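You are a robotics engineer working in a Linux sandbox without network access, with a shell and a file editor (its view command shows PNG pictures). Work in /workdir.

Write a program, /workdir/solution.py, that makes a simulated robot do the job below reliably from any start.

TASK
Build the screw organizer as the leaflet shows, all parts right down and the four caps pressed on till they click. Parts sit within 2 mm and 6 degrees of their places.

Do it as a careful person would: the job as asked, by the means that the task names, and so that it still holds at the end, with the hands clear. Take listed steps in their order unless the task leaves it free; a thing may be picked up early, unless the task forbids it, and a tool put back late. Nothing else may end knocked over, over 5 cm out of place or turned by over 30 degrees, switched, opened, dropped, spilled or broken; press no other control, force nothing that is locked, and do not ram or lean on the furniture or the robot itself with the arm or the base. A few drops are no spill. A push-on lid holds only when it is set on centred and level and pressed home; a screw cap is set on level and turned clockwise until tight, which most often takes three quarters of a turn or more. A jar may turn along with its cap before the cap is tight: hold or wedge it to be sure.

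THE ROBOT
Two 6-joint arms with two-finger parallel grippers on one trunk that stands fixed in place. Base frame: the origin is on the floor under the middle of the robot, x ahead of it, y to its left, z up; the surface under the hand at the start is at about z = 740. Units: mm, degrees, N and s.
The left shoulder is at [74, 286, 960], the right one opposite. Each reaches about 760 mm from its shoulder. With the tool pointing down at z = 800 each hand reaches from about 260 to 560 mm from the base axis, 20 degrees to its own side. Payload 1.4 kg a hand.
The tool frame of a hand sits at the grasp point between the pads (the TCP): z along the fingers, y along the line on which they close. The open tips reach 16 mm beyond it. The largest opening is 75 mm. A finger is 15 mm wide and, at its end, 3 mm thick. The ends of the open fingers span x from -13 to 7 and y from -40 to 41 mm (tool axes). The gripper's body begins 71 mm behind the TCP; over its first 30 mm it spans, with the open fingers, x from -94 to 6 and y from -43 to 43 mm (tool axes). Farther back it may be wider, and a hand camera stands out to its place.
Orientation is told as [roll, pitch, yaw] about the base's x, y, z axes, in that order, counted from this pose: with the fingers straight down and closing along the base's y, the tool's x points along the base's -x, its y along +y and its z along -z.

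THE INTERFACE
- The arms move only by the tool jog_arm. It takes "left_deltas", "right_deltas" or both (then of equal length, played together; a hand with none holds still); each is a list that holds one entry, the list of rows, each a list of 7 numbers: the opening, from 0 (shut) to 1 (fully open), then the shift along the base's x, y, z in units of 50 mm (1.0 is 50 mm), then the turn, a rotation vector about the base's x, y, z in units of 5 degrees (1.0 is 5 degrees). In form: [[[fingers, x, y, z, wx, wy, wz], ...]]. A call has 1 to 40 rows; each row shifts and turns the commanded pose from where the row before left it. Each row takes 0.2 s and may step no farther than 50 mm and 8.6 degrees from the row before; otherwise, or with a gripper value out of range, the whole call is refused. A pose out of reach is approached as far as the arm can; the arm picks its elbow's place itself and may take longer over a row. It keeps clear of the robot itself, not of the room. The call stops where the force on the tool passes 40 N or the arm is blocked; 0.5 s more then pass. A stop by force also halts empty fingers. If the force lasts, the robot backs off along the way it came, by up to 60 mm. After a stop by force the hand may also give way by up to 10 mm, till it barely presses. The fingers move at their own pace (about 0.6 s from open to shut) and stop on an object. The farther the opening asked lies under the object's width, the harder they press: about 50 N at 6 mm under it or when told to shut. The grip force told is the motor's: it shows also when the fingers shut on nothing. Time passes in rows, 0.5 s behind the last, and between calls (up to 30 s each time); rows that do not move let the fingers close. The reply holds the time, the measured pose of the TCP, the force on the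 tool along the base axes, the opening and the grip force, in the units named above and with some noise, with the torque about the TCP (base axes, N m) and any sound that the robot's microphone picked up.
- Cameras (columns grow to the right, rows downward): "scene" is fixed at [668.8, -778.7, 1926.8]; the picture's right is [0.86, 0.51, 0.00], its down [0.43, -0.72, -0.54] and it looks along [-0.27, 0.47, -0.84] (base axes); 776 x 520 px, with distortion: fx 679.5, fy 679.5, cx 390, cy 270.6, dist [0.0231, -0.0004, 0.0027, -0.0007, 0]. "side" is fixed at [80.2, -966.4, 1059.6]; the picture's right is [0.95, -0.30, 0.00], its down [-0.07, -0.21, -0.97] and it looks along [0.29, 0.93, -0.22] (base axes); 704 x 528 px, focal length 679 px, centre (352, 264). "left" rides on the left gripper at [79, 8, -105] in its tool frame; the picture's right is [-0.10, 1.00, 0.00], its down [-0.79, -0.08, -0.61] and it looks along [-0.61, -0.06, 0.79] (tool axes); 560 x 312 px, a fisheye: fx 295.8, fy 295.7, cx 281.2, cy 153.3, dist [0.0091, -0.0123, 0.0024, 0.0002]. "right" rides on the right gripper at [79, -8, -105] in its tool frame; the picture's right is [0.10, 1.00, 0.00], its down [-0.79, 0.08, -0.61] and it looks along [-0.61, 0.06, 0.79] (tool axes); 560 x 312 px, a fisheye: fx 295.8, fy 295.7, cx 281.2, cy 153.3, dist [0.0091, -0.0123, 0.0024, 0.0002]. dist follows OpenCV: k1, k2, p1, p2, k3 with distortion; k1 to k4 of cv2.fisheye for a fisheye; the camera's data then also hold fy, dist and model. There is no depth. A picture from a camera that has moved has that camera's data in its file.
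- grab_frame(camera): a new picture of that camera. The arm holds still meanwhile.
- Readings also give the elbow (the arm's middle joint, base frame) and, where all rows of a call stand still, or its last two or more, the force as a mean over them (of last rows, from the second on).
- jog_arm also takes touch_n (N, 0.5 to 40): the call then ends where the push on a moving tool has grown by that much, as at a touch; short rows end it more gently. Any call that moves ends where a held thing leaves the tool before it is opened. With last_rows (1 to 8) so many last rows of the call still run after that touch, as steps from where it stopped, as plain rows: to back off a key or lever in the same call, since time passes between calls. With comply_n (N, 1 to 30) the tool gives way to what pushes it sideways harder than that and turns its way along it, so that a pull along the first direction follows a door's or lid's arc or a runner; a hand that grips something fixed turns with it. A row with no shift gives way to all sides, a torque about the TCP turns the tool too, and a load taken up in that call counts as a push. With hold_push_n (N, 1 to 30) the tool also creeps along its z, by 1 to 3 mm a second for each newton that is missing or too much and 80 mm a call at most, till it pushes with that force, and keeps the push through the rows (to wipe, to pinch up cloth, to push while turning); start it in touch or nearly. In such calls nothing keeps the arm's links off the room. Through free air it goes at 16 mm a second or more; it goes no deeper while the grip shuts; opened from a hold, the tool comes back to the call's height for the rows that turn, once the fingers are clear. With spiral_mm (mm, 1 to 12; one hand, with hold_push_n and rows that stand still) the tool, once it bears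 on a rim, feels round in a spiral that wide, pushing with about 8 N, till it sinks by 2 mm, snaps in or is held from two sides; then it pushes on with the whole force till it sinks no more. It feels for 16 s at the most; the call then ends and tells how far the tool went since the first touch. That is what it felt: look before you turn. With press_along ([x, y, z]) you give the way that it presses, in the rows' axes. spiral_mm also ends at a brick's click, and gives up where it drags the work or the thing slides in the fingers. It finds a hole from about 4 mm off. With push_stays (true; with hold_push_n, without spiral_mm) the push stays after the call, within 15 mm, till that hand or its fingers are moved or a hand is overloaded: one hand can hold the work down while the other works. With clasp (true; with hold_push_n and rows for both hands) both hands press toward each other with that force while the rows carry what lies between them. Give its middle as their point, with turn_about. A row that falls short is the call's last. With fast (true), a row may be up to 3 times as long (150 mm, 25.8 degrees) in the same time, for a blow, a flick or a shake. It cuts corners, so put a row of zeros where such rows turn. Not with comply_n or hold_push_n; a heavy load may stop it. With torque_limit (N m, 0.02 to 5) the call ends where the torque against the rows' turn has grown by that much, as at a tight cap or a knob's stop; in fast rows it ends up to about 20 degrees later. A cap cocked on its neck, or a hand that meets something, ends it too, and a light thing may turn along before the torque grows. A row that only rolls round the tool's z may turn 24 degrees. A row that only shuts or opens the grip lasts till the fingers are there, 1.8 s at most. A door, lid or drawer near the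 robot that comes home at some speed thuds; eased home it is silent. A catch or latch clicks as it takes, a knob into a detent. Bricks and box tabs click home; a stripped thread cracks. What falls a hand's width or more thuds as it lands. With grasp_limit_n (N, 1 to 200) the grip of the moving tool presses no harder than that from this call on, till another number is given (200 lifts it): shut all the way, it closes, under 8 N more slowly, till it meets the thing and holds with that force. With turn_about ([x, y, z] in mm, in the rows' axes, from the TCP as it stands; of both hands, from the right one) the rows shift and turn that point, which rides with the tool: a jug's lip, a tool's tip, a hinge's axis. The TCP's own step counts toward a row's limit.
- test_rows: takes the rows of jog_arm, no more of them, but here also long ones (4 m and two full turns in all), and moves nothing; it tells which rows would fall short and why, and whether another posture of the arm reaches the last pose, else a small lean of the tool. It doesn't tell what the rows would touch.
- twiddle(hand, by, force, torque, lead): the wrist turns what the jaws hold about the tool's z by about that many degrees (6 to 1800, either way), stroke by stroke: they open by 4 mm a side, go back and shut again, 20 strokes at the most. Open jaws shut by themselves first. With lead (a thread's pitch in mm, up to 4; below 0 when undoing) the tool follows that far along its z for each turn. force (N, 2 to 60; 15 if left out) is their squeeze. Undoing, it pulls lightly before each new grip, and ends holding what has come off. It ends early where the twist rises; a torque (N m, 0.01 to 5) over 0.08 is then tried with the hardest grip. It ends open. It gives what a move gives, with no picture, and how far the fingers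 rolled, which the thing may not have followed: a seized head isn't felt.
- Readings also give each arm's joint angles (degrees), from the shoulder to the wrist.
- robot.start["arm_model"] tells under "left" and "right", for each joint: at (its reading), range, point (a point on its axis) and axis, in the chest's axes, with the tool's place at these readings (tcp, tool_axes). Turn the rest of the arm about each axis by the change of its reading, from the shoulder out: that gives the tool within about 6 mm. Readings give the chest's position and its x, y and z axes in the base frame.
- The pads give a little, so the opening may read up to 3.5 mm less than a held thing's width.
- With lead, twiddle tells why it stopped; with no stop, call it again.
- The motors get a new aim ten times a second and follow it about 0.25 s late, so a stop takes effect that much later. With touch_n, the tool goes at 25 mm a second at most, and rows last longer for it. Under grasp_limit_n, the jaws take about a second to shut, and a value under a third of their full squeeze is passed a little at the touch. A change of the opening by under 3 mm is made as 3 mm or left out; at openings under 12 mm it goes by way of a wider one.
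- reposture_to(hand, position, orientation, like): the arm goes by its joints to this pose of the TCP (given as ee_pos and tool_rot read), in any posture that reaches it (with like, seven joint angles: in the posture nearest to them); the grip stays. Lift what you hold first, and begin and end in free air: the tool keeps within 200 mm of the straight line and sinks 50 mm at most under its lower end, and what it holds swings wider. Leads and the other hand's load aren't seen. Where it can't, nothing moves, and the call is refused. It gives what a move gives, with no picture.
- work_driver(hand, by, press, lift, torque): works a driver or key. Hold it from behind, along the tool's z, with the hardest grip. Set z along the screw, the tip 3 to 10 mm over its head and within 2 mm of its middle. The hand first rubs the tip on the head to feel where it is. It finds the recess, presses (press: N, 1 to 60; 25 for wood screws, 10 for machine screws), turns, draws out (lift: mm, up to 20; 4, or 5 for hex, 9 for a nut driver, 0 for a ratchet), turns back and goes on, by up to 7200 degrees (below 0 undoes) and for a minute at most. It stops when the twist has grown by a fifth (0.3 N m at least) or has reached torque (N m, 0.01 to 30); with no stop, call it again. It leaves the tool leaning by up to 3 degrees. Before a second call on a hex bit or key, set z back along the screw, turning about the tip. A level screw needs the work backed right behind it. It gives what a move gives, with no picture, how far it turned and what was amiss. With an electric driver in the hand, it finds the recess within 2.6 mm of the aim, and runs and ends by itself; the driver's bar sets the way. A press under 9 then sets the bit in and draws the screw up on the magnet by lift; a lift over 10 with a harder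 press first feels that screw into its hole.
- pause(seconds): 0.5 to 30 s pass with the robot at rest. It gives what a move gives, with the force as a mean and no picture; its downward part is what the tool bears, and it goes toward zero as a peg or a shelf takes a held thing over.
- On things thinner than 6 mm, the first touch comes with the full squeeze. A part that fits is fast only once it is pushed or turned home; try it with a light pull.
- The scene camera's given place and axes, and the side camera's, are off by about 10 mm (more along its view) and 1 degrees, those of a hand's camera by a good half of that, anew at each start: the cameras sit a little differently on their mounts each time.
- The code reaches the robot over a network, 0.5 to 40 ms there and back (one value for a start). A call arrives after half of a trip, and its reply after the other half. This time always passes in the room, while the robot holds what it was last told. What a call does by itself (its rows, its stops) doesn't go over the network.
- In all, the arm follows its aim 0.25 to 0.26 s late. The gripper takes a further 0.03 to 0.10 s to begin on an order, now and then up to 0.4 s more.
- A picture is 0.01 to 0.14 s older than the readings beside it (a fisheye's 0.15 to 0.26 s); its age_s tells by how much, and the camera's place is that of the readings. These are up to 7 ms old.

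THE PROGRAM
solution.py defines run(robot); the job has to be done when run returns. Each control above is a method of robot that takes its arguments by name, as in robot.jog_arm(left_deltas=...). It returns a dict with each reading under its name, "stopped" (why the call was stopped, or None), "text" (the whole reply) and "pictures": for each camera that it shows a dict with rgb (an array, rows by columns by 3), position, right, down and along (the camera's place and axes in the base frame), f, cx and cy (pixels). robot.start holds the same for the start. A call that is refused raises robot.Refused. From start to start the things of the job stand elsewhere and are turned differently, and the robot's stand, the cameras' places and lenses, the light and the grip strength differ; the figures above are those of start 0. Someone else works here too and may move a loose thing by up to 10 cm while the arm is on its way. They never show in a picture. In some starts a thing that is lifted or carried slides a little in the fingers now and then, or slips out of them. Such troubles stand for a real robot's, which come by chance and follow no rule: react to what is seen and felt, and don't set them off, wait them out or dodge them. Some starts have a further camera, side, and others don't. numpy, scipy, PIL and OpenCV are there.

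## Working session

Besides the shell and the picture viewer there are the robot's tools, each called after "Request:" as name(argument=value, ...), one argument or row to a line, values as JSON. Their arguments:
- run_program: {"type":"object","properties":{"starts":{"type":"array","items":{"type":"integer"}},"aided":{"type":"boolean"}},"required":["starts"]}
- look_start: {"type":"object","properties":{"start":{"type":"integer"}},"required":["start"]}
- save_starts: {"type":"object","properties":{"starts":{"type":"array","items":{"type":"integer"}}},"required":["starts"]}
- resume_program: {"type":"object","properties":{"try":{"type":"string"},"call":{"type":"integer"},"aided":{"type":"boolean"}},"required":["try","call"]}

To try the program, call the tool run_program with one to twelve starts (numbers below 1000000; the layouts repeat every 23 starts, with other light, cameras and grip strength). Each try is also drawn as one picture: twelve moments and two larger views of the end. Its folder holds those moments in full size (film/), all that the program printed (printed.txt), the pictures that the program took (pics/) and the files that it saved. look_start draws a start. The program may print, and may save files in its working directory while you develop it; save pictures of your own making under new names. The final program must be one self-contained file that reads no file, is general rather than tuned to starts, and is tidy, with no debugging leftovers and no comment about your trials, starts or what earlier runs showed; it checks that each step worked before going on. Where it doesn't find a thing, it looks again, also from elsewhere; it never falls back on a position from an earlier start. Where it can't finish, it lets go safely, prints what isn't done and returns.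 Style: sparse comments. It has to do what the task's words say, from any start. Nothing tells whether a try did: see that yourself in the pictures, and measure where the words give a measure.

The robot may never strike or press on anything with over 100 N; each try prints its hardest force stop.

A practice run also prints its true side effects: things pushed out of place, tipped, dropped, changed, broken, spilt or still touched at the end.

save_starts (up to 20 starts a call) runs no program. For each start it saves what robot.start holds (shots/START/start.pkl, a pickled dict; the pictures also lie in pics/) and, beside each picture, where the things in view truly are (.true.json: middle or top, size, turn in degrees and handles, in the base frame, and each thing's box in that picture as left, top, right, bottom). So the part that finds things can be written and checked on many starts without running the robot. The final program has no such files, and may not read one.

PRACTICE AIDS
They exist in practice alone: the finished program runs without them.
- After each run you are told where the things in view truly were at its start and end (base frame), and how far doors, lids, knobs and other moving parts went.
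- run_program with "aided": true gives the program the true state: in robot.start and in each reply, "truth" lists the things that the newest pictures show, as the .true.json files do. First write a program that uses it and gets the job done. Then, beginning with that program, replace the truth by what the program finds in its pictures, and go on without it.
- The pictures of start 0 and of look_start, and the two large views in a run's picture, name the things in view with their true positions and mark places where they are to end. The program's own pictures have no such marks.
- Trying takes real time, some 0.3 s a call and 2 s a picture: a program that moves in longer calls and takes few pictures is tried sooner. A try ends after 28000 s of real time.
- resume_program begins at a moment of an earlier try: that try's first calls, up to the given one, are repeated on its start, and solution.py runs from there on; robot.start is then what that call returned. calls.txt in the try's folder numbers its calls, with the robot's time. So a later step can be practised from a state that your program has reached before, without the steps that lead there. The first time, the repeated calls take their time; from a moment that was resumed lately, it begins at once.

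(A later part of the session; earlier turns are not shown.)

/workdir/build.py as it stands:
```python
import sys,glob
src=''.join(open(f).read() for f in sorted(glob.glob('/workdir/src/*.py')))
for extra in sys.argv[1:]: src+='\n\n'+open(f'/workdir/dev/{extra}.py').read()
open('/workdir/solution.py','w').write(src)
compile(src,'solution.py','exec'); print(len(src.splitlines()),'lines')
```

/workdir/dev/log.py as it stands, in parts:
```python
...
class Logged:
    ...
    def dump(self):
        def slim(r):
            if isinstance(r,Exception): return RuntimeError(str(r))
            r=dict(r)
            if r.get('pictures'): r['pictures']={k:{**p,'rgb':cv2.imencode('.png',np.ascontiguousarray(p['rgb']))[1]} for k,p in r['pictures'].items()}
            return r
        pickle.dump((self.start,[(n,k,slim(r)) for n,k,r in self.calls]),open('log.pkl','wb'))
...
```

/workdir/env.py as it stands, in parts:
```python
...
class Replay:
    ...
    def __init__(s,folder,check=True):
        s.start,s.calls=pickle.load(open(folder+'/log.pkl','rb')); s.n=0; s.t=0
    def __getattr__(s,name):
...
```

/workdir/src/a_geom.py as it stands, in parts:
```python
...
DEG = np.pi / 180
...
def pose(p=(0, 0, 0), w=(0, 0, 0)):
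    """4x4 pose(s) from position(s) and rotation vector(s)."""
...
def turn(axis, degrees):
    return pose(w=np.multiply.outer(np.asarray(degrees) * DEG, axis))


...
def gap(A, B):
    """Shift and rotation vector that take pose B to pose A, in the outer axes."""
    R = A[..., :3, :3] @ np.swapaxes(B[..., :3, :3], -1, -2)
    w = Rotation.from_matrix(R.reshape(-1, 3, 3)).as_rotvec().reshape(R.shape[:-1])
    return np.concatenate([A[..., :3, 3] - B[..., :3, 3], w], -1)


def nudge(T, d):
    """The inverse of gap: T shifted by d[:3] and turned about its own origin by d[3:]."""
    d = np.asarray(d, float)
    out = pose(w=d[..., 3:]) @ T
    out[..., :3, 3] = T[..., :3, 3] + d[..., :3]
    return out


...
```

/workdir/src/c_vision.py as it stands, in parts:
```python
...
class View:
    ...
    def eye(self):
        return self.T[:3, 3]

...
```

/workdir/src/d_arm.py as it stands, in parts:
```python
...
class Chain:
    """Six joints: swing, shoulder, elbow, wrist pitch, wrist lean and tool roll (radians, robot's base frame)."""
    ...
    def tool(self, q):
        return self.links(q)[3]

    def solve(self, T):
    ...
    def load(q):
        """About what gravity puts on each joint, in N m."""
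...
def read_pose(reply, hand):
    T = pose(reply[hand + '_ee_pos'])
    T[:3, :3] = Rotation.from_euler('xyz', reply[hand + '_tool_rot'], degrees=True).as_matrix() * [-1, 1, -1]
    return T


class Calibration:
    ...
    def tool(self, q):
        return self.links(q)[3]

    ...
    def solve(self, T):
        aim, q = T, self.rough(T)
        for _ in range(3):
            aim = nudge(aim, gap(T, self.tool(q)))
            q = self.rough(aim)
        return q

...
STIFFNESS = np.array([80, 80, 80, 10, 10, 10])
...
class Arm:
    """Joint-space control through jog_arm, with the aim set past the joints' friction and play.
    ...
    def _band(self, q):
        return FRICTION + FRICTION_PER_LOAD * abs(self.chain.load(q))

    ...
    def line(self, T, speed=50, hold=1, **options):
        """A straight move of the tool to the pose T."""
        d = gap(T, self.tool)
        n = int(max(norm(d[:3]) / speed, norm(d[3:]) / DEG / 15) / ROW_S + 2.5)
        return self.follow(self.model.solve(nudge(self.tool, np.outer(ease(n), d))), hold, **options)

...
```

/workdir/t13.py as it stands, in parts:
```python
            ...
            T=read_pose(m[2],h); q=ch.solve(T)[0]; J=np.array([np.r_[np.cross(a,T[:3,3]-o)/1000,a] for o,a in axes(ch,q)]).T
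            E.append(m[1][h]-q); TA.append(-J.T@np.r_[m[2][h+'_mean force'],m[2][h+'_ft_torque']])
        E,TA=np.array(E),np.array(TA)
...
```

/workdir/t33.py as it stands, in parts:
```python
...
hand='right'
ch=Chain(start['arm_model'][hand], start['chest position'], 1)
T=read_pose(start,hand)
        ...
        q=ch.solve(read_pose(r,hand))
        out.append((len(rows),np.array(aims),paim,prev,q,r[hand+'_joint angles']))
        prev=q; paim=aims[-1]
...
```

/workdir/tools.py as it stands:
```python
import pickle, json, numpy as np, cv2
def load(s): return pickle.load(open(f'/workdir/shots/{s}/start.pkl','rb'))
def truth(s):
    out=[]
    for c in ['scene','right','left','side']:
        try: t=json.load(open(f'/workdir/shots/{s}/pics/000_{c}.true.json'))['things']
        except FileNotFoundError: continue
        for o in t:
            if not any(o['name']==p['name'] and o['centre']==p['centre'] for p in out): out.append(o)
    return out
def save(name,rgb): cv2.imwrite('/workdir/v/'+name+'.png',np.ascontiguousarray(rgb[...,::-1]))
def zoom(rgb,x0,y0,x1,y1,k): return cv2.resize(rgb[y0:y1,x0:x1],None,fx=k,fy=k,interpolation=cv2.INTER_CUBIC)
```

View /workdir/start0/pics/000_scene.png

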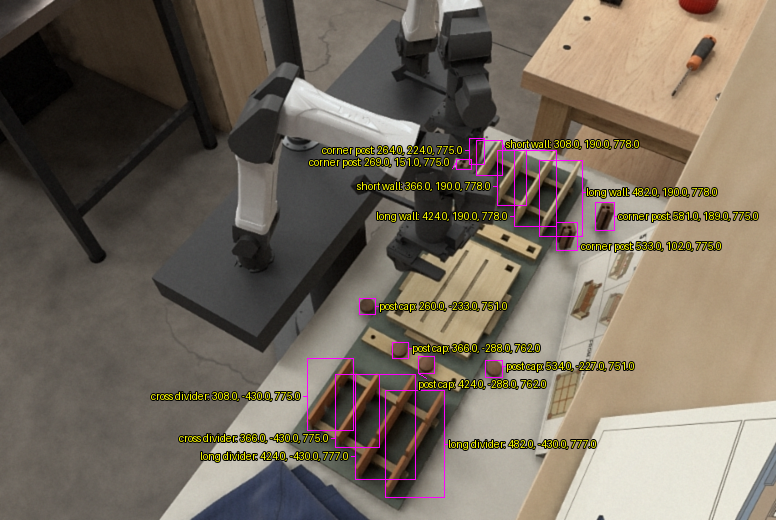

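```bash
cd /workdir && cat > t34.py <<'EOF'
from env import *
folder=sys.argv[1]
start,calls=pickle.load(open(folder+'/log.pkl','rb'))
hand='right'
ch=Chain(start['arm_model'][hand], start['chest position'], 1)
T=read_pose(start,hand)
prev=ch.solve(T); paim=prev.copy()
out=[]
for n,k,r in calls:
    if n=='jog_arm' and hand+'_deltas' in k:
        rows=np.array(k[hand+'_deltas'][0])
        for row in rows: T=nudge(T,row[1:]*np.repeat([50,5*DEG],3))
        aim=ch.solve(T)
        q=ch.solve(read_pose(r,hand))
        P=ch.tool(q+np.vstack([np.zeros(6),np.eye(6)*1e-4])); J=gap(P[1:],P[0]).T/1e-4; J[:3]/=1000
        f=r.get(hand+'_mean force',r[hand+'_ft_force'])
        tau=J.T@np.r_[f,r[hand+'_ft_torque']]
        ja=(np.delete(r[hand+'_joint angles'],2)-ch.zero)*ch.sign
        out.append((len(rows),(aim-q)/DEG,-tau/STIFFNESS/DEG,ja-q/DEG,r['time_s']))
for n,a,b,c,t in out[-int(sys.argv[2]):]:
    print(n,t,'lead',a,'diff',b-a,'ja',c)
print({k:v for k,v in calls[-1][2].items() if k.startswith('right')})
EOF
python3 t34.py runs/008_start0 40
```

```text
3 122.3 lead [ 0.32 -1.32  0.66 -0.4   0.72  0.75] diff [-0.09  1.63  0.64  7.55 -1.43 -0.46] ja [-0.04 -0.03 -0.02  0.07  0.05  0.06]
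5 123.8 lead [-0.49  0.97 -0.92 -0.44 -0.75 -0.86] diff [ 0.39 -1.34 -0.19 -5.65  0.87  0.65] ja [ 0.04 -0.   -0.03  0.03  0.05 -0.05]
3 124.9 lead [-0.36  0.9  -0.91 -0.5  -0.76 -0.74] diff [ 0.13 -1.33 -0.39 -6.56  1.68  0.33] ja [-0.03 -0.08  0.1  -0.03  0.05 -0.02]
3 126.0 lead [-0.24  0.93 -0.99 -0.45 -0.64 -0.71] diff [-0.01 -1.34 -0.34 -7.08  1.51  0.21] ja [-0.01 -0.04  0.08  0.01  0.02 -0.  ]
3 127.2 lead [-0.22  0.88 -1.03 -0.48 -0.73 -0.59] diff [ 0.03 -1.26 -0.17 -6.34  1.38  0.27] ja [ 0.   -0.1   0.15 -0.12  0.02  0.01]
4 128.5 lead [-0.18  0.86 -1.03 -0.34 -0.78  1.  ] diff [ 0.02 -1.13 -0.07 -6.1   0.74 -0.55] ja [ 0.05 -0.12  0.05 -0.08  0.    0.05]
4 129.8 lead [-0.2   0.89 -1.05  0.8  -0.78  0.78] diff [ 0.09 -1.4  -0.43 -8.07  0.4  -0.03] ja [-0.08  0.01 -0.01  0.07 -0.04  0.03]
5 131.3 lead [ 0.55  0.88  0.67 -0.56  0.78  0.74] diff [-0.34 -0.52 -0.41 -0.12 -1.41 -0.28] ja [-0.01  0.07 -0.12  0.11 -0.03  0.  ]
4 132.7 lead [ 0.59 -1.44  0.63 -0.44  0.73  0.77] diff [-0.39  1.6   0.48  7.17 -1.53 -0.3 ] ja [-0.08 -0.01 -0.05  0.03  0.02  0.03]
3 133.8 lead [ 0.55 -1.5   0.82 -0.47  0.69  0.75] diff [-0.38  1.81  0.58  8.34 -1.32 -0.44] ja [ 0.   -0.05  0.01  0.   -0.01  0.01]
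4 135.1 lead [ 0.36 -1.54  0.79 -0.48  0.72 -0.7 ] diff [-0.15  1.78  0.46  7.76 -1.14  0.38] ja [-0.08 -0.03  0.09 -0.    0.02 -0.07]
4 136.4 lead [ 0.36 -1.5   0.69 -0.45  0.68  0.84] diff [-0.16  1.78  0.62  8.05 -1.04 -0.64] ja [ 0.02 -0.08 -0.01  0.09  0.   -0.08]
3 137.6 lead [ 0.3  -1.53  0.76 -0.65  0.69  0.84] diff [-0.13  1.66  0.26  6.87 -1.61 -0.32] ja [-0.07 -0.05  0.06 -0.    0.01  0.04]
3 138.7 lead [ 0.38 -1.42  0.71 -0.74  0.82  0.87] diff [-0.18  1.69  0.5   7.34 -1.59 -0.56] ja [ 0.   -0.09  0.1  -0.05  0.05  0.01]
3 139.8 lead [ 0.36 -1.44  0.87 -0.72  0.93  0.86] diff [-0.21  1.7   0.29  7.07 -1.17 -0.78] ja [-0.01 -0.11  0.05 -0.08  0.03 -0.  ]
3 140.9 lead [ 0.33 -1.38  0.52 -0.41  0.69  0.73] diff [-0.12  1.61  0.73  7.69 -1.28 -0.38] ja [-0.04 -0.05  0.12 -0.07  0.04  0.07]
4 142.3 lead [-0.58 -1.46  0.49 -0.64 -0.96 -0.68] diff [ 0.43  1.61  0.46  6.25  1.82 -0.12] ja [-0.07  0.    0.09 -0.06 -0.01  0.04]
4 143.6 lead [-0.29 -1.23  0.48 -0.47 -0.62  0.98] diff [ 0.14  1.48  0.71  7.19  0.98 -1.11] ja [ 0.02 -0.01  0.08  0.01 -0.07  0.02]
3 144.7 lead [-0.34 -1.2   0.72 -0.52 -0.97  0.63] diff [ 0.36  1.48  0.52  7.39  0.39 -0.56] ja [-0.03 -0.08  0.08  0.03  0.02 -0.03]
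4 146.0 lead [-0.37 -1.24  0.71 -0.38 -1.03 -0.81] diff [0.4  1.46 0.29 5.99 0.99 0.24] ja [-0.05 -0.04 -0.01  0.06 -0.08 -0.06]
3 147.2 lead [-0.35 -1.33  0.8  -0.38 -1.13 -0.92] diff [0.3  1.58 0.3  6.51 1.28 0.27] ja [-0.04 -0.02 -0.04  0.07 -0.08 -0.04]
3 148.3 lead [-0.27 -1.43  0.66 -0.33 -0.72 -0.69] diff [ 0.25  1.64  0.61  7.81  0.88 -0.04] ja [-0.06 -0.07  0.02  0.02 -0.06 -0.06]
3 149.4 lead [-0.49 -1.26  0.62 -0.37 -0.7  -0.55] diff [ 0.43  1.54  0.69  7.66  1.05 -0.01] ja [-0.12 -0.07  0.08 -0.04 -0.04 -0.02]
3 150.5 lead [-0.44 -1.24  0.81 -0.33 -0.85 -0.6 ] diff [0.31 1.45 0.35 7.1  1.48 0.11] ja [-0.07 -0.05  0.02  0.   -0.04 -0.08]
3 151.7 lead [-0.37 -1.24  0.62 -0.3  -1.04 -0.52] diff [0.35 1.52 0.57 6.73 0.95 0.16] ja [ 0.01  0.01 -0.06  0.03  0.    0.  ]
3 152.8 lead [-0.28 -1.44  0.74 -0.58 -0.71 -0.54] diff [ 0.16  1.65  0.27  6.3   1.18 -0.18] ja [-0.   -0.07  0.06 -0.02  0.01 -0.01]
3 153.9 lead [-0.49 -1.3   0.57 -0.47 -0.68 -0.51] diff [ 0.37  1.59  0.63  7.07  1.33 -0.16] ja [ 0.03 -0.04 -0.01 -0.    0.03  0.02]
4 155.2 lead [ 0.43  1.02 -1.    0.75  0.69  0.88] diff [-0.37 -1.52 -0.49 -8.08 -1.   -0.09] ja [-0.    0.05 -0.01  0.01  0.06  0.01]
5 156.8 lead [ 0.41 -1.49 -0.76  0.57 -0.52  0.69] diff [-0.32  0.91  0.48  1.39 -0.65 -0.46] ja [-0.06 -0.04  0.05 -0.07 -0.02 -0.05]
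4 158.1 lead [ 0.4  -1.46 -0.79  0.72  0.78 -0.64] diff [-0.17  1.02  0.69  1.43 -1.    0.47] ja [ 0.02 -0.02  0.01  0.09  0.02 -0.07]
3 159.2 lead [ 0.39 -1.47 -0.75  0.73  0.88 -0.55] diff [-0.22  1.08  0.77  2.21 -1.2   0.54] ja [ 0.01 -0.03  0.06  0.06  0.01  0.02]
4 160.5 lead [ 0.39 -1.38 -0.72  0.85  0.65  0.74] diff [-0.2   0.99  0.61  1.11 -1.6  -0.03] ja [ 0.02 -0.04  0.08 -0.02  0.02  0.03]
4 161.8 lead [ 0.2   1.01 -0.72  0.91  0.6   0.85] diff [-0.05 -1.26 -0.23 -6.03 -1.09 -0.04] ja [ 0.02 -0.02 -0.02  0.04  0.07  0.03]
3 163.0 lead [ 0.2   0.89 -0.69  0.72  0.79  1.02] diff [-0.2  -1.16 -0.35 -6.23 -0.87 -0.46] ja [-0.08 -0.03  0.02  0.09  0.03 -0.06]
5 164.5 lead [-0.37  0.72  0.81 -0.63 -0.7  -0.52] diff [ 0.34 -0.49 -0.63  0.18  0.8   0.11] ja [ 0.01 -0.14  0.12 -0.   -0.02  0.02]
4 165.8 lead [-0.27 -1.59  0.73 -0.55 -0.76 -0.53] diff [ 0.24  1.81  0.32  6.61  0.86 -0.08] ja [ 0.01 -0.11  0.04 -0.02 -0.04  0.02]
3 167.0 lead [-0.27 -1.38  0.6  -0.44 -0.71 -0.33] diff [ 0.16  1.67  0.67  7.67  1.27 -0.36] ja [ 0.01 -0.05  0.01  0.09 -0.02  0.02]
3 168.1 lead [-0.29 -1.33  0.72 -0.62 -0.71 -0.35] diff [ 0.17  1.6   0.62  8.19  1.25 -0.52] ja [-0.01 -0.    0.04  0.01 -0.01 -0.01]
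3 169.2 lead [-0.29 -1.41  0.75 -0.71 -0.71 -0.35] diff [ 0.16  1.62  0.24  6.06  1.08 -0.19] ja [-0.01 -0.02  0.06  0.01 -0.01 -0.  ]
3 170.3 lead [-0.25 -1.26  0.52 -0.35 -0.69 -0.31] diff [ 0.19  1.54  0.77  7.38  0.99 -0.25] ja [ 0.03 -0.07  0.03 -0.01  0.01  0.04]
{'right_ee_pos': [324.1, -223.5, 841.0], 'right_tool_rot': [1.5, 2.1, 4.8], 'right_ft_force': [5.2, 1.5, -0.7], 'right_mean force': [5.11, 1.9, -0.58], 'right_ft_torque': [-0.07, 0.08, -0.03], 'right_opening': 29.9, 'right_gripper_force': 0.0, 'right_joint angles': [13.7, 19.7, 0.0, 114.8, 47.3, 88.2, 8.9], 'right_elbow': [166.1, -273.8, 1209.2], "right joints allow a turn about the tool's z of": [110.0, -130.0]}
```

```bash
cd /workdir && cat > dev/dyn.py <<'EOF'
import os
def run(robot):
    s=int(os.getcwd().split('start')[-1]); rng=np.random.default_rng(s)
    arms=[Arm(robot,h) for h in ('left','right')]
    aim=np.array([a.read for a in arms]); log=[]
    def rd(r):
        a=np.array([arm.chain.solve(read_pose(r,arm.hand)) for arm in arms])
        b=np.array([(np.delete(r[arm.hand+'_joint angles'],2)-arm.chain.zero)*arm.chain.sign*DEG for arm in arms])
        return a,b
    def send(rows,tag,extra=0):
        nonlocal aim
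        rows=np.array(rows); kw={}
        for k,arm in enumerate(arms):
            P=arm.chain.tool(np.vstack([aim[k],rows[:,k]]))
            st=gap(P[1:],P[:-1])/np.repeat([50,5*DEG],3)
            kw[arm.hand+'_deltas']=[[[1.0,*x] for x in st.tolist()]]
        r=robot.jog_arm(**kw); aim=rows[-1]; R=[rd(r)]
        if r['stopped'] or 'short' in r['text']: print('STOP',r['text'][:200])
        for _ in range(extra): R.append(rd(robot.pause(seconds=.5)))
        R=np.array(R); log.append((tag,rows,R,r['time_s'])); return R.mean(0)[1]*0+R.mean(0)[0]
    goal=np.array([arm.chain.solve(pose(p)@turn(Y,165)) for arm,p in zip(arms,([380,230,930],[520,-200,920]))])
    q=send(np.linspace(aim,goal,16)[1:],'go')
    band=np.array([arm._band(g) for arm,g in zip(arms,goal)])
    mode=s%4
    for _ in range(6): q=send([aim],'still')
    bias=np.array([0,-.25,-.1,0,0,0])*DEG
    q=send([q+bias],'relax',2)
    if mode in (0,1):
        for k in range(70):
            way=np.where(abs(q-goal)>2*DEG,np.sign(goal-q),rng.choice([-1,1],(2,6)) if k%3==0 else way)
            amp=band*rng.uniform(.9,1.3,(2,6))+rng.uniform(0,.8 if mode==0 else .5,(2,6))*DEG
            q=send([q+bias+way*amp]*(1+mode)+[q+bias],'pulse',1)
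    if mode==2:
        for k in range(50):
            way=np.where(abs(q-goal)>2*DEG,np.sign(goal-q),rng.choice([-1,1],(2,6)) if k%3==0 else way)
            amp=band+rng.uniform(0,1.2,(2,6))*DEG
            q=send([q+bias+way*amp]*3,'step',0)
            q=send([q+bias],'relax',1)
    if mode==3:
        way=np.ones((2,6))
        for k in range(100):
            if k==50: way=-way
            q=send([(q+bias+way*band*.8) if k%50==0 else aim+way*.05*DEG],'ramp',0)
    pickle.dump((log,band,goal),open('dyn.pkl','wb'))
EOF
python3 build.py log dyn
```

```text
1592 lines
```

Request:
run_program(
  starts=[4,5,18,19],
)

```text
start 4: the program ran to its end; ended at 150 s after 150 calls; force stops 0; side effects: none; picture: runs/009_start4/film.png
truly, at the start (base frame, mm): corner post middle [338.0, 320.0, 775.0], turned -65.0 degrees; corner post middle [352.0, 206.0, 775.0], turned -60.0 degrees; corner post middle [670.0, 218.0, 752.0], turned 93.0 degrees; corner post middle [647.0, 275.0, 775.0], turned 43.0 degrees; long wall middle [582.0, 340.0, 778.0], turned -90.0 degrees; long wall middle [524.0, 340.0, 778.0], turned -90.0 degrees; short wall middle [466.0, 340.0, 778.0], turned -90.0 degrees; short wall middle [408.0, 340.0, 778.0], turned -90.0 degrees; long divider middle [524.0, -280.0, 777.0], turned -90.0 degrees; cross divider middle [408.0, -280.0, 775.0], turned -90.0 degrees; long divider middle [582.0, -280.0, 777.0], turned -90.0 degrees; cross divider middle [466.0, -280.0, 775.0], turned -90.0 degrees; post cap middle [363.0, -202.0, 751.0], turned 139.0 degrees; post cap middle [470.0, -182.0, 760.0], turned -104.0 degrees; post cap middle [524.0, -138.0, 762.0], turned -90.0 degrees; post cap middle [633.0, -106.0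, 751.0], turned -135.0 degrees
truly, at the end (base frame, mm): corner post middle [338.0, 320.0, 775.0], turned -65.0 degrees; corner post middle [352.0, 206.0, 775.0], turned -60.0 degrees; corner post middle [670.0, 218.0, 752.0], turned 93.0 degrees; corner post middle [647.0, 275.0, 775.0], turned 43.0 degrees; long wall middle [582.0, 340.0, 778.0], turned -90.0 degrees; long wall middle [524.0, 340.0, 778.0], turned -90.0 degrees; short wall middle [466.0, 340.0, 778.0], turned -90.0 degrees; short wall middle [408.0, 340.0, 778.0], turned -90.0 degrees; long divider middle [524.0, -280.0, 777.0], turned -90.0 degrees; cross divider middle [408.0, -280.0, 775.0], turned -90.0 degrees; long divider middle [582.0, -280.0, 777.0], turned -90.0 degrees; cross divider middle [466.0, -280.0, 775.0], turned -90.0 degrees; post cap middle [363.0, -202.0, 751.0], turned 139.0 degrees; post cap middle [470.0, -182.0, 760.0], turned -104.0 degrees; post cap middle [524.0, -138.0, 762.0], turned -90.0 degrees; post cap middle [633.0, -106.0, 751.0], turned -135.0 degrees

start 5: the program ran to its end; ended at 166 s after 150 calls; force stops 0; side effects: none; picture: runs/009_start5/film.png
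truly, at the start (base frame, mm): corner post middle [337.0, 115.0, 775.0], turned 93.0 degrees; corner post middle [355.0, 287.0, 775.0], turned -4.0 degrees; corner post middle [642.0, 265.0, 775.0], turned -31.0 degrees; corner post middle [651.0, 367.0, 775.0], turned 137.0 degrees; long wall middle [582.0, 340.0, 778.0], turned -90.0 degrees; long wall middle [524.0, 340.0, 778.0], turned -90.0 degrees; short wall middle [466.0, 340.0, 778.0], turned -90.0 degrees; short wall middle [408.0, 340.0, 778.0], turned -90.0 degrees; long divider middle [524.0, -280.0, 777.0], turned -90.0 degrees; cross divider middle [408.0, -280.0, 775.0], turned -90.0 degrees; long divider middle [582.0, -280.0, 777.0], turned -90.0 degrees; cross divider middle [466.0, -280.0, 775.0], turned -90.0 degrees; post cap middle [392.0, -172.0, 760.0], turned -55.0 degrees; post cap middle [466.0, -138.0, 762.0], turned -90.0 degrees; post cap middle [524.0, -138.0, 762.0], turned -90.0 degrees; post cap middle [650.0, -103.0, 751.0], turned 179.0 degrees
truly, at the end (base frame, mm): corner post middle [337.0, 115.0, 775.0], turned 93.0 degrees; corner post middle [355.0, 287.0, 775.0], turned -4.0 degrees; corner post middle [642.0, 265.0, 775.0], turned -31.0 degrees; corner post middle [651.0, 367.0, 775.0], turned 137.0 degrees; long wall middle [582.0, 340.0, 778.0], turned -90.0 degrees; long wall middle [524.0, 340.0, 778.0], turned -90.0 degrees; short wall middle [466.0, 340.0, 778.0], turned -90.0 degrees; short wall middle [408.0, 340.0, 778.0], turned -90.0 degrees; long divider middle [524.0, -280.0, 777.0], turned -90.0 degrees; cross divider middle [408.0, -280.0, 775.0], turned -90.0 degrees; long divider middle [582.0, -280.0, 777.0], turned -90.0 degrees; cross divider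 middle [466.0, -280.0, 775.0], turned -90.0 degrees; post cap middle [392.0, -172.0, 760.0], turned -55.0 degrees; post cap middle [466.0, -138.0, 762.0], turned -90.0 degrees; post cap middle [524.0, -138.0, 762.0], turned -90.0 degrees; post cap middle [650.0, -103.0, 751.0], turned 179.0 degrees

start 18: the program ran to its end; ended at 156 s after 160 calls; force stops 0; side effects: none; picture: runs/009_start18/film.png
truly, at the start (base frame, mm): corner post middle [343.0, 291.0, 775.0], turned -5.0 degrees; corner post middle [645.0, -37.0, 775.0], turned -71.0 degrees; corner post middle [650.0, 401.0, 775.0], turned 36.0 degrees; corner post middle [642.0, 198.0, 775.0], turned -143.0 degrees; long wall middle [582.0, 340.0, 778.0], turned -90.0 degrees; long wall middle [524.0, 340.0, 778.0], turned -90.0 degrees; short wall middle [466.0, 340.0, 778.0], turned -90.0 degrees; short wall middle [408.0, 340.0, 778.0], turned -90.0 degrees; long divider middle [524.0, -280.0, 777.0], turned -90.0 degrees; cross divider middle [408.0, -280.0, 775.0], turned -90.0 degrees; long divider middle [582.0, -280.0, 777.0], turned -90.0 degrees; cross divider middle [466.0, -280.0, 775.0], turned -90.0 degrees; post cap middle [319.0, -205.0, 751.0], turned 53.0 degrees; post cap middle [466.0, -138.0, 762.0], turned -90.0 degrees; post cap middle [524.0, -138.0, 762.0], turned -90.0 degrees; post cap middle [582.0, -138.0, 762.0], turned -90.0 degrees
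truly, at the end (base frame, mm): corner post middle [343.0, 291.0, 775.0], turned -5.0 degrees; corner post middle [645.0, -37.0, 775.0], turned -71.0 degrees; corner post middle [650.0, 401.0, 775.0], turned 36.0 degrees; corner post middle [642.0, 198.0, 775.0], turned -143.0 degrees; long wall middle [582.0, 340.0, 778.0], turned -90.0 degrees; long wall middle [524.0, 340.0, 778.0], turned -90.0 degrees; short wall middle [466.0, 340.0, 778.0], turned -90.0 degrees; short wall middle [408.0, 340.0, 778.0], turned -90.0 degrees; long divider middle [524.0, -280.0, 777.0], turned -90.0 degrees; cross divider middle [408.0, -280.0, 775.0], turned -90.0 degrees; long divider middle [582.0, -280.0, 777.0], turned -90.0 degrees; cross divider middle [466.0, -280.0, 775.0], turned -90.0 degrees; post cap middle [319.0, -205.0, 751.0], turned 53.0 degrees; post cap middle [466.0, -138.0, 762.0], turned -90.0 degrees; post cap middle [524.0, -138.0, 762.0], turned -90.0 degrees; post cap middle [582.0, -138.0, 762.0], turned -90.0 degrees

start 19: the program ran to its end; ended at 84 s after 110 calls; force stops 0; side effects: none; picture: runs/009_start19/film.png
truly, at the start (base frame, mm): corner post middle [334.0, 271.0, 775.0], turned -87.0 degrees; corner post middle [431.0, 438.0, 784.0], turned 140.0 degrees; corner post middle [656.0, 324.0, 752.0], turned -93.0 degrees; corner post middle [630.0, 212.0, 775.0], turned 37.0 degrees; long wall middle [582.0, 340.0, 778.0], turned -90.0 degrees; long wall middle [524.0, 340.0, 778.0], turned -90.0 degrees; short wall middle [466.0, 340.0, 778.0], turned -90.0 degrees; short wall middle [408.0, 340.0, 778.0], turned -90.0 degrees; long divider middle [524.0, -280.0, 777.0], turned -90.0 degrees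; cross divider middle [408.0, -280.0, 775.0], turned -90.0 degrees; long divider middle [582.0, -280.0, 777.0], turned -90.0 degrees; cross divider middle [466.0, -280.0, 775.0], turned -90.0 degrees; post cap middle [351.0, -141.0, 751.0], turned -46.0 degrees; post cap middle [466.0, -138.0, 762.0], turned -90.0 degrees; post cap middle [524.0, -138.0, 762.0], turned -90.0 degrees; post cap middle [627.0, -137.0, 751.0], turned 75.0 degrees
truly, at the end (base frame, mm): corner post middle [334.0, 271.0, 775.0], turned -87.0 degrees; corner post middle [431.0, 438.0, 784.0], turned 140.0 degrees; corner post middle [656.0, 324.0, 752.0], turned -93.0 degrees; corner post middle [630.0, 212.0, 775.0], turned 37.0 degrees; long wall middle [582.0, 340.0, 778.0], turned -90.0 degrees; long wall middle [524.0, 340.0, 778.0], turned -90.0 degrees; short wall middle [466.0, 340.0, 778.0], turned -90.0 degrees; short wall middle [408.0, 340.0, 778.0], turned -90.0 degrees; long divider middle [524.0, -280.0, 777.0], turned -90.0 degrees; cross divider middle [408.0, -280.0, 775.0], turned -90.0 degrees; long divider middle [582.0, -280.0, 777.0], turned -90.0 degrees; cross divider middle [466.0, -280.0, 775.0], turned -90.0 degrees; post cap middle [351.0, -141.0, 751.0], turned -46.0 degrees; post cap middle [466.0, -138.0, 762.0], turned -90.0 degrees; post cap middle [524.0, -138.0, 762.0], turned -90.0 degrees; post cap middle [627.0, -137.0, 751.0], turned 75.0 degrees
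```

```bash
cd /workdir && cat >> tools.py <<'EOF'
def plot(name,panels,cols=3,w=330,h=220):
    "panels: (title,[(x,y,style),...]); style 0 dots, 1 line"
    rows=(len(panels)+cols-1)//cols; im=np.full((rows*h,cols*w,3),255,np.uint8); C=[(200,0,0),(0,0,220),(0,150,0),(200,120,0),(150,0,150),(0,150,150)]
    for k,(title,series) in enumerate(panels):
        ox,oy=k%cols*w,k//cols*h; xs=np.concatenate([np.asarray(s[0],float) for s in series]); ys=np.concatenate([np.asarray(s[1],float) for s in series])
        x0,x1,y0,y1=xs.min(),xs.max()+1e-9,ys.min(),ys.max()+1e-9
        f=lambda x,y:(int(ox+38+(x-x0)/(x1-x0)*(w-48)),int(oy+h-20-(y-y0)/(y1-y0)*(h-40)))
        def ticks(a,b):
            s=10**np.floor(np.log10((b-a)/3+1e-12)); s*=[m for m in (1,2,5,10) if (b-a)/(s*m)<7][0]; return np.arange(np.ceil(a/s)*s,b,s)
        for t in ticks(x0,x1): cv2.line(im,f(t,y0),f(t,y1),(225,)*3); cv2.putText(im,'%g'%round(t,3),(f(t,y0)[0]-8,oy+h-6),0,.33,(0,0,0))
        for t in ticks(y0,y1): cv2.line(im,f(x0,t),f(x1,t),(225,)*3); cv2.putText(im,'%g'%round(t,3),(ox+2,f(x0,t)[1]+3),0,.33,(0,0,0))
        cv2.putText(im,title,(ox+40,oy+13),0,.42,(0,0,0))
        for j,(x,y,st) in enumerate(series):
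            P=[f(a,b) for a,b in zip(x,y)]
            if st: cv2.polylines(im,[np.array(P)],False,C[j%6],1,cv2.LINE_AA)
            else:
                for p in P: cv2.circle(im,p,2,C[j%6],-1)
    save(name,im)
EOF
cat > t35.py <<'EOF'
from env import *
L={s%4:pickle.load(open(f'runs/009_start{s}/dyn.pkl','rb')) for s in (4,5,18,19)}
log,band,goal=L[0]; print(band/DEG)
for m in range(4):
    log=L[m][0]
    R=np.array([l[2][0] for l in log[:7]])/DEG
    print('still: mean b-a',(R[:,1]-R[:,0]).mean(0).ravel()); print(' sd a',R[2:,0].std(0).ravel(),'\n sd b',R[2:,1].std(0).ravel())
    print(' lead',(log[0][1][-1]/DEG-R[:,1]).reshape(7,-1)[[0,1,-1]])
D=np.array([l[2][1]-l[2][0] for l in L[0][0] if l[0]=='pulse'])/DEG
print('noise a,b',(D.std(0)/2**.5).reshape(2,-1))
P=[]
log=L[3][0]; ramp=[l for l in log if l[0]=='ramp']
A=np.array([l[1][-1] for l in ramp])/DEG; Q=np.array([l[2][0].mean(0) for l in ramp])/DEG
for j in range(6): P.append((f'ramp J{j+1} lead',[(np.arange(100),(A[:,k,j]-Q[:,k,j])*np.repeat([1,-1],50),1) for k in (0,1)]))
for j in range(6): P.append((f'ramp J{j+1} pos',[(np.arange(100),Q[:,k,j]-Q[0,k,j],1) for k in (0,1)]))
plot('ramp',P)
P=[]
for m,tag in ((0,'pulse'),(1,'pulse'),(2,'step')):
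    log=L[m][0]; xs=[];ys=[]
    for i,l in enumerate(log):
        if l[0]==tag:
            q0=log[i-1][2].mean((0,1)); q1=log[i+(m==2)][2].mean((0,1)); xs.append((l[1][0]-q0)/DEG); ys.append((q1-q0)/DEG)
    xs=np.array(xs); ys=np.array(ys)
    for j in range(6): P.append((f'{tag} {m} J{j+1}',[(abs(xs[:,k,j])[xs[:,k,j]*s>0],(ys[:,k,j]*s)[xs[:,k,j]*s>0],0) for k in (0,1) for s in (1,-1)]))
plot('pulse',P,h=190)
EOF
python3 t35.py
```

```text
[[0.42 1.06 0.9  0.78 0.78 0.75]
 [0.42 1.64 0.9  0.78 0.78 0.75]]
still: mean b-a [ 0.06  0.04 -0.02  0.    0.06  0.11 -0.03  0.01  0.05 -0.09 -0.04  0.  ]
 sd a [0.01 0.02 0.03 0.01 0.   0.01 0.01 0.03 0.06 0.07 0.01 0.01] 
 sd b [0.   0.04 0.   0.   0.   0.   0.04 0.   0.05 0.   0.   0.  ]
 lead [[ 0.52 -1.38  0.91 -1.3  -0.58  1.13  0.07  0.8  -0.52 -1.16  0.65  1.06]
 [ 0.52 -1.38  0.81 -1.   -0.58  0.93  0.07  0.8  -0.42 -1.06  0.55  0.56]
 [ 0.42 -1.28  0.81 -1.   -0.58  0.83 -0.03  0.8  -0.32 -1.06  0.55  0.56]]
still: mean b-a [-0.02  0.   -0.04 -0.03  0.01 -0.03  0.02  0.04 -0.07 -0.01  0.04 -0.  ]
 sd a [0.   0.04 0.03 0.04 0.01 0.   0.   0.05 0.09 0.04 0.   0.  ] 
 sd b [0.   0.   0.05 0.   0.   0.   0.   0.04 0.   0.   0.   0.  ]
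 lead [[-0.36  0.82  1.14 -1.63 -0.88 -1.45  0.18  1.11 -1.2  -0.78  0.76  1.27]
 [-0.26  0.82  1.14 -1.13 -0.78 -0.65  0.08  1.11 -1.   -0.78  0.66  0.67]
 [-0.26  0.82  1.04 -1.13 -0.78 -0.65  0.08  1.01 -0.9  -0.68  0.66  0.67]]
still: mean b-a [-0.01 -0.02  0.01 -0.01  0.04 -0.03 -0.01 -0.02 -0.04  0.02 -0.01 -0.04]
 sd a [0.   0.03 0.03 0.04 0.01 0.   0.   0.02 0.07 0.05 0.   0.  ] 
 sd b [0.   0.   0.   0.   0.   0.   0.   0.   0.05 0.   0.   0.  ]
 lead [[-0.12  0.94  1.06 -1.67 -0.67 -1.22  0.2   1.45 -1.43 -0.69  0.76  1.09]
 [-0.12  0.84  1.06 -1.17 -0.47 -0.52  0.1   1.45 -1.43 -0.69  0.46  0.49]
 [-0.12  0.84  0.96 -1.17 -0.47 -0.52  0.1   1.45 -1.33 -0.69  0.36  0.49]]
still: mean b-a [-0.02 -0.05  0.03 -0.   -0.04 -0.04 -0.02 -0.02 -0.09  0.07  0.04  0.03]
 sd a [0.01 0.04 0.03 0.04 0.01 0.01 0.01 0.04 0.07 0.08 0.01 0.01] 
 sd b [0.   0.   0.04 0.04 0.   0.   0.   0.   0.   0.   0.   0.  ]
 lead [[-0.46  0.75  0.83 -1.15 -0.88 -1.65  0.28  1.54 -1.93 -0.78  1.16  1.57]
 [-0.36  0.65  0.83 -0.95 -0.68 -0.75  0.18  1.54 -1.83 -0.28  0.76  0.77]
 [-0.36  0.65  0.73 -0.85 -0.68 -0.75  0.18  1.54 -1.73 -0.28  0.66  0.77]]
noise a,b [[0.02 0.02 0.02 0.02 0.02 0.02 0.01 0.02 0.06 0.02 0.03 0.02]
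 [0.02 0.02 0.02 0.01 0.03 0.03 0.03 0.02 0.06 0.01 0.02 0.01]]
```

View /workdir/v/ramp.png

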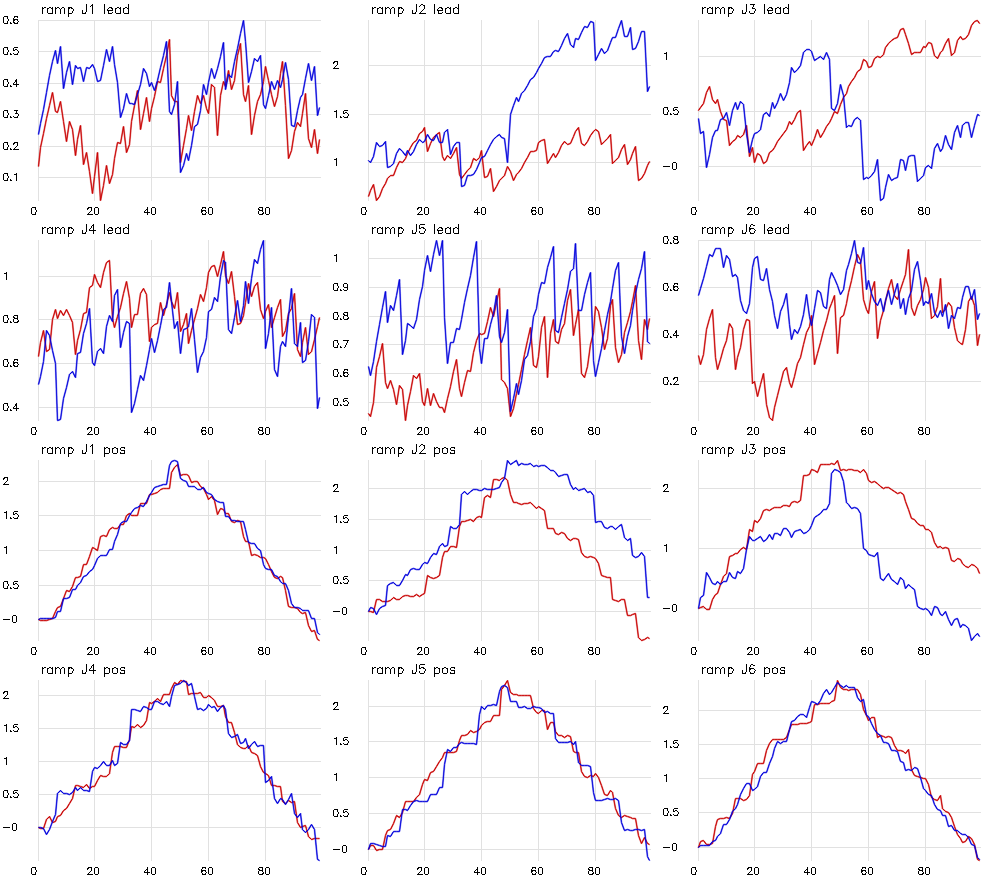

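View /workdir/v/pulse.png

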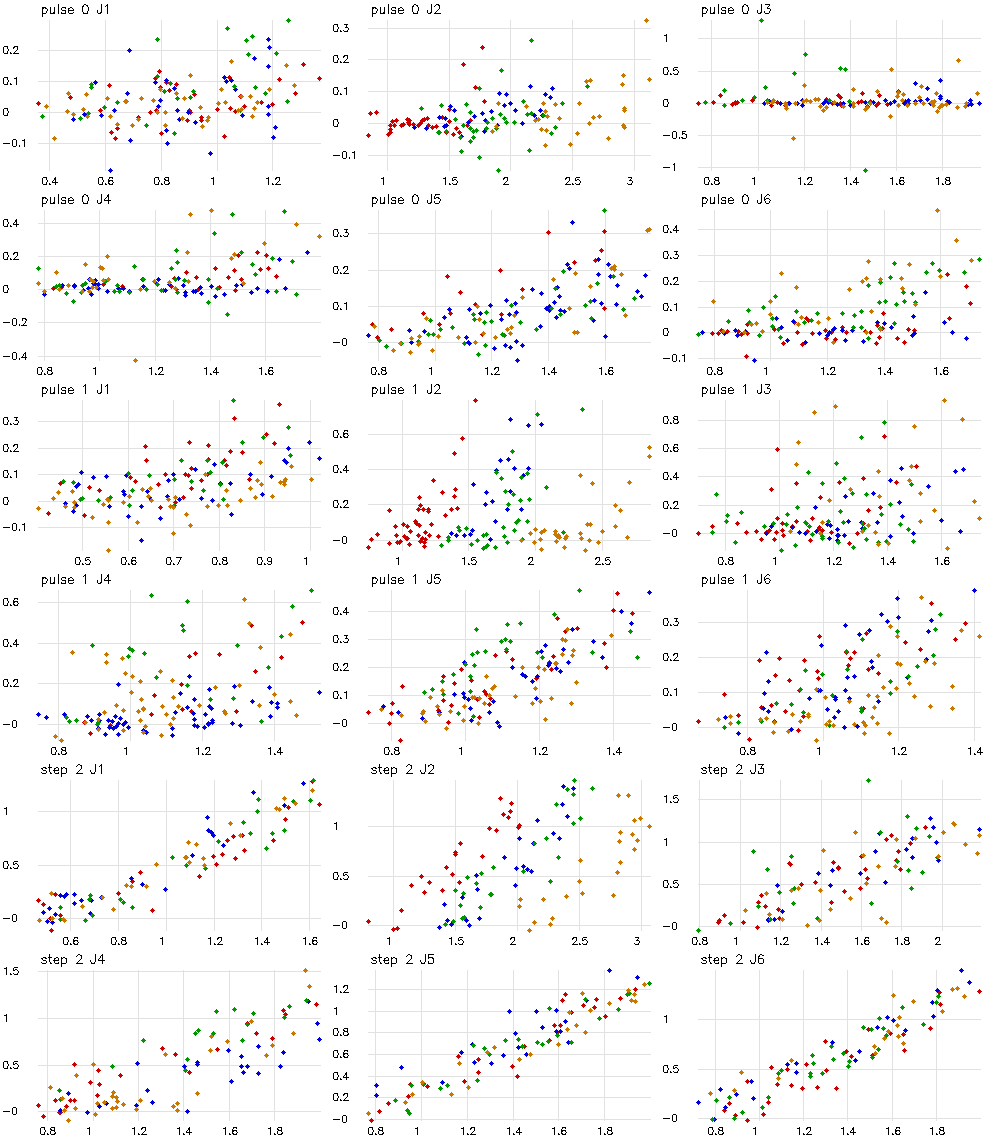

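```bash
cd /workdir && head -c 1500 runs/009_start19/calls.txt; echo; sed -n '38,44p;54,60p' runs/009_start19/calls.txt | cut -c1-300; cat > t36.py <<'EOF'
from env import *
log,band,goal=pickle.load(open(f'runs/009_start19/dyn.pkl','rb'))
ramp=[l for l in log if l[0]=='ramp']
Q=np.array([l[2][0][0] for l in ramp])/DEG; t=np.array([l[3] for l in ramp])
for k in range(1,60): print(k,'%.1f'%(t[k]-t[k-1]),(Q[k]-Q[k-1]).ravel())
EOF
python3 t36.py
```

```text
1 3.6 s jog_arm
2 4.3 s jog_arm
3 5.0 s jog_arm
4 5.7 s jog_arm
5 6.5 s jog_arm
6 7.2 s jog_arm
7 7.9 s jog_arm
8 8.6 s jog_arm
9 9.7 s pause
10 10.7 s pause
11 11.4 s jog_arm
12 12.1 s jog_arm
13 12.9 s jog_arm
14 13.7 s jog_arm
15 14.4 s jog_arm
16 15.1 s jog_arm
17 15.8 s jog_arm
18 16.6 s jog_arm
19 17.3 s jog_arm
20 18.0 s jog_arm
21 18.8 s jog_arm
22 19.5 s jog_arm
23 20.2 s jog_arm
24 20.9 s jog_arm
25 21.6 s jog_arm
26 22.4 s jog_arm
27 23.1 s jog_arm
28 23.8 s jog_arm
29 24.6 s jog_arm
30 25.4 s jog_arm
31 26.2 s jog_arm
32 26.9 s jog_arm
33 27.6 s jog_arm
34 28.4 s jog_arm
35 29.1 s jog_arm
36 29.8 s jog_arm
37 30.5 s jog_arm
38 31.2 s jog_arm
39 32.0 s jog_arm
40 32.7 s jog_arm
41 33.4 s jog_arm
42 34.1 s jog_arm
43 34.9 s jog_arm
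44 35.6 s jog_arm
45 36.3 s jog_arm
46 37.0 s jog_arm
47 37.8 s jog_arm
48 38.5 s jog_arm
49 39.2 s jog_arm
50 39.9 s jog_arm
51 40.6 s jog_arm
52 41.4 s jog_arm
53 42.1 s jog_arm
54 42.8 s jog_arm
55 43.5 s jog_arm
56 44.2 s jog_arm
57 45.0 s jog_arm
58 45.8 s jog_arm
59 46.5 s jog_arm
60 47.2 s jog_arm
61 48.0 s jog_arm
62 48.7 s jog_arm
63 49.4 s jog_arm
64 50.1 s jog_arm
65 50.9 s jog_arm
66 51.6 s jog_arm
67 52.3 s jog_arm
68 53.0 s jog_arm
69 53.8 s jog_arm
70 54.6 s jog_arm
71 55.3 s jog_arm
72 56.0 s jog_arm
73 56.7 s jog_arm
74 57.6 s jog_arm
75 58.6 s jog_arm
76 59.3 s jog_arm
77 60.0 s jog_arm
78 60.8 s jog_arm
79 61.5 s jog_arm
80 62.2 s jog_arm
81 62.9 s jog_arm
82 63.6 s jog_arm
83 64.4 s jog_arm
84 65.1 s jog_arm
85 65.8 s 
38 31.2 s jog_arm
39 32.0 s jog_arm
40 32.7 s jog_arm
41 33.4 s jog_arm
42 34.1 s jog_arm
43 34.9 s jog_arm
44 35.6 s jog_arm
54 42.8 s jog_arm
55 43.5 s jog_arm
56 44.2 s jog_arm
57 45.0 s jog_arm
58 45.8 s jog_arm
59 46.5 s jog_arm
60 47.2 s jog_arm
1 0.7 [-0.02 -0.01  0.04 -0.03  0.02  0.08  0.03  0.03  0.17  0.02  0.07  0.04]
2 0.8 [ 0.01 -0.03  0.03 -0.    0.    0.01  0.01 -0.02  0.06 -0.04  0.    0.01]
3 0.8 [ 0.    0.22 -0.09  0.19 -0.04 -0.01 -0.01 -0.09  0.46 -0.17 -0.04 -0.  ]
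4 0.7 [ 0.02  0.02 -0.01  0.09  0.02  0.01 -0.    0.09 -0.14  0.14 -0.02 -0.  ]
5 0.7 [ 0.02 -0.07  0.24 -0.17  0.01  0.02  0.01  0.07 -0.1   0.13 -0.02  0.01]
6 0.7 [ 0.12  0.    0.06  0.01  0.17  0.21  0.03  0.02 -0.04  0.12 -0.01  0.03]
7 0.8 [ 0.01 -0.02  0.04  0.08  0.05  0.1   0.08  0.23  0.1   0.22  0.22  0.11]
8 0.7 [ 0.03  0.05  0.11  0.03  0.04  0.02 -0.    0.09 -0.09  0.1  -0.02 -0.  ]
9 0.7 [ 0.12  0.1   0.05  0.14  0.06  0.01  0.16  0.03 -0.02  0.    0.03  0.16]
10 0.8 [ 0.13 -0.08  0.11 -0.06  0.11  0.03  0.    0.    0.    0.    0.    0.  ]
11 0.7 [-0.03 -0.02  0.27  0.16 -0.03 -0.05  0.03 -0.01  0.13 -0.02 -0.01  0.03]
12 0.7 [ 0.05  0.02  0.02  0.06  0.03  0.05  0.14  0.07 -0.07  0.07  0.32  0.14]
13 0.7 [ 0.16  0.01  0.07  0.19  0.21  0.24 -0.02  0.09 -0.04  0.05 -0.    0.08]
14 0.7 [ 0.    0.    0.02 -0.02  0.    0.    0.02 -0.02  0.23 -0.11 -0.02  0.02]
15 0.8 [ 0.01 -0.03  0.03 -0.    0.    0.01  0.09  0.1  -0.06  0.09  0.12  0.2 ]
16 0.7 [ 0.14 -0.01  0.05 -0.05 -0.01 -0.05  0.09  0.02  0.06 -0.07  0.02  0.09]
17 0.7 [ 0.02  0.07 -0.06  0.09  0.02  0.02  0.01 -0.03  0.33  0.01  0.04  0.03]
18 0.8 [ 0.12 -0.05  0.37 -0.13  0.06  0.11  0.01 -0.01  0.24 -0.03 -0.04  0.02]
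19 0.8 [ 0.14  0.05 -0.07  0.08  0.19  0.33  0.07  0.06 -0.04  0.29  0.01 -0.11]
20 0.8 [-0.01  0.03  0.17  0.    0.03 -0.02  0.02  0.08 -0.11  0.13 -0.02  0.03]
21 0.7 [-0.05  0.3  -0.06  0.07 -0.02  0.13  0.08 -0.05  0.08 -0.03 -0.   -0.02]
22 0.7 [ 0.2  -0.08  0.12  0.05  0.12 -0.    0.09  0.1   0.05 -0.03  0.11  0.2 ]
23 0.8 [ 0.01 -0.01  0.15 -0.04  0.02  0.    0.    0.13 -0.17  0.14 -0.02  0.01]
24 0.7 [-0.03  0.03  0.06  0.01  0.05  0.17  0.   -0.03  0.07 -0.04  0.    0.  ]
25 0.7 [ 0.11  0.07 -0.06  0.09  0.04  0.11  0.07  0.06  0.17 -0.1   0.11  0.17]
26 0.7 [ 0.04  0.3  -0.03  0.33  0.11  0.02  0.    0.1  -0.15  0.15 -0.    0.11]
27 0.7 [-0.    0.08  0.04  0.07  0.03 -0.01  0.12 -0.09  0.21 -0.14  0.34  0.12]
28 0.8 [ 0.    0.    0.    0.    0.    0.    0.11  0.02 -0.01  0.04  0.22  0.11]
29 0.7 [ 0.    0.07  0.01  0.02  0.02 -0.    0.12  0.33 -0.06  0.33 -0.05 -0.05]
30 0.7 [-0.   -0.02  0.04 -0.03 -0.   -0.    0.04 -0.06  0.12 -0.04  0.11  0.04]
31 0.7 [ 0.16 -0.01  0.02 -0.    0.01  0.06  0.    0.    0.    0.    0.    0.  ]
32 0.8 [ 0.05  0.37 -0.04  0.15  0.21  0.13  0.07  0.11 -0.12  0.12  0.01  0.17]
33 0.7 [-0.05  0.08  0.05  0.17  0.06  0.04  0.1   0.5  -0.08  0.41  0.03  0.13]
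34 0.7 [ 0.    0.    0.02 -0.02  0.    0.    0.01 -0.02  0.1   0.02 -0.02  0.01]
35 0.7 [-0.    0.03 -0.03  0.1   0.02 -0.    0.04 -0.01  0.03 -0.02  0.01  0.04]
36 0.8 [ 0.15  0.03  0.06 -0.09  0.01  0.05  0.04 -0.01  0.03 -0.02  0.01  0.04]
37 0.7 [-0.   -0.08  0.44  0.05 -0.04 -0.01 -0.01  0.09 -0.13  0.14 -0.02 -0.  ]
38 0.7 [-0.    0.04  0.    0.06  0.02 -0.    0.03 -0.02  0.05 -0.04 -0.01 -0.07]
39 0.7 [ 0.16  0.04  0.03  0.23  0.06  0.05  0.08 -0.04  0.09 -0.05  0.44  0.19]
40 0.7 [ 0.01 -0.04  0.07 -0.03  0.    0.01  0.08 -0.    0.03  0.    0.11  0.08]
41 0.8 [ 0.03  0.36 -0.04  0.08  0.1   0.22  0.05  0.08  0.08  0.13 -0.08 -0.04]
42 0.7 [ 0.01  0.07 -0.06  0.09  0.02  0.    0.04 -0.03  0.07 -0.02  0.1   0.04]
43 0.7 [ 0.01 -0.07  0.16 -0.08  0.    0.01  0.02 -0.02  0.06 -0.04  0.    0.01]
44 0.7 [ 0.01  0.29 -0.    0.11  0.06  0.    0.02 -0.01  0.06 -0.04  0.02  0.12]
45 0.7 [ 0.02 -0.    0.   -0.    0.    0.02  0.01  0.05 -0.03  0.08 -0.02  0.02]
46 0.8 [-0.   -0.02  0.02 -0.   -0.   -0.    0.25 -0.05  0.23 -0.14  0.19 -0.05]
47 0.8 [0.26 0.05 0.02 0.08 0.34 0.05 0.02 0.16 0.39 0.18 0.04 0.04]
48 0.7 [ 0.04  0.04 -0.02  0.06  0.12  0.03  0.04  0.03  0.15  0.14  0.03  0.05]
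49 0.7 [ 0.1  -0.1   0.14 -0.04  0.04  0.3  -0.05  0.29 -0.03  0.04 -0.06  0.06]
50 0.8 [-0.21 -0.15 -0.25  0.12 -0.16 -0.11 -0.2  -0.06 -0.1   0.01 -0.17 -0.01]
51 0.7 [ 0.01 -0.18  0.03 -0.04 -0.04 -0.08 -0.06  0.08 -0.2   0.12 -0.01 -0.06]
52 0.7 [ 0.    0.02 -0.02  0.    0.    0.   -0.02 -0.03 -0.29 -0.09  0.01  0.07]
53 0.7 [-0.02 -0.06  0.04 -0.18 -0.03 -0.01 -0.05 -0.08  0.04 -0.08 -0.08 -0.05]
54 0.8 [-0.1  -0.01 -0.02  0.02  0.    0.   -0.01  0.05 -0.12  0.06 -0.   -0.01]
55 0.7 [ 0.02  0.02 -0.02  0.    0.    0.02  0.02 -0.03  0.02 -0.19  0.05  0.01]
56 0.7 [ 0.    0.    0.    0.    0.    0.   -0.08  0.01 -0.05 -0.19 -0.08 -0.19]
57 0.7 [-0.05  0.03 -0.05  0.03 -0.01 -0.05 -0.01  0.02 -0.06  0.04 -0.   -0.01]
58 0.8 [-0.04 -0.09  0.08 -0.17 -0.17 -0.24  0.06 -0.07 -0.58 -0.05  0.07  0.04]
59 0.8 [-0.09  0.01 -0.04  0.03 -0.01 -0.09 -0.06  0.01 -0.06  0.03 -0.04 -0.26]
```

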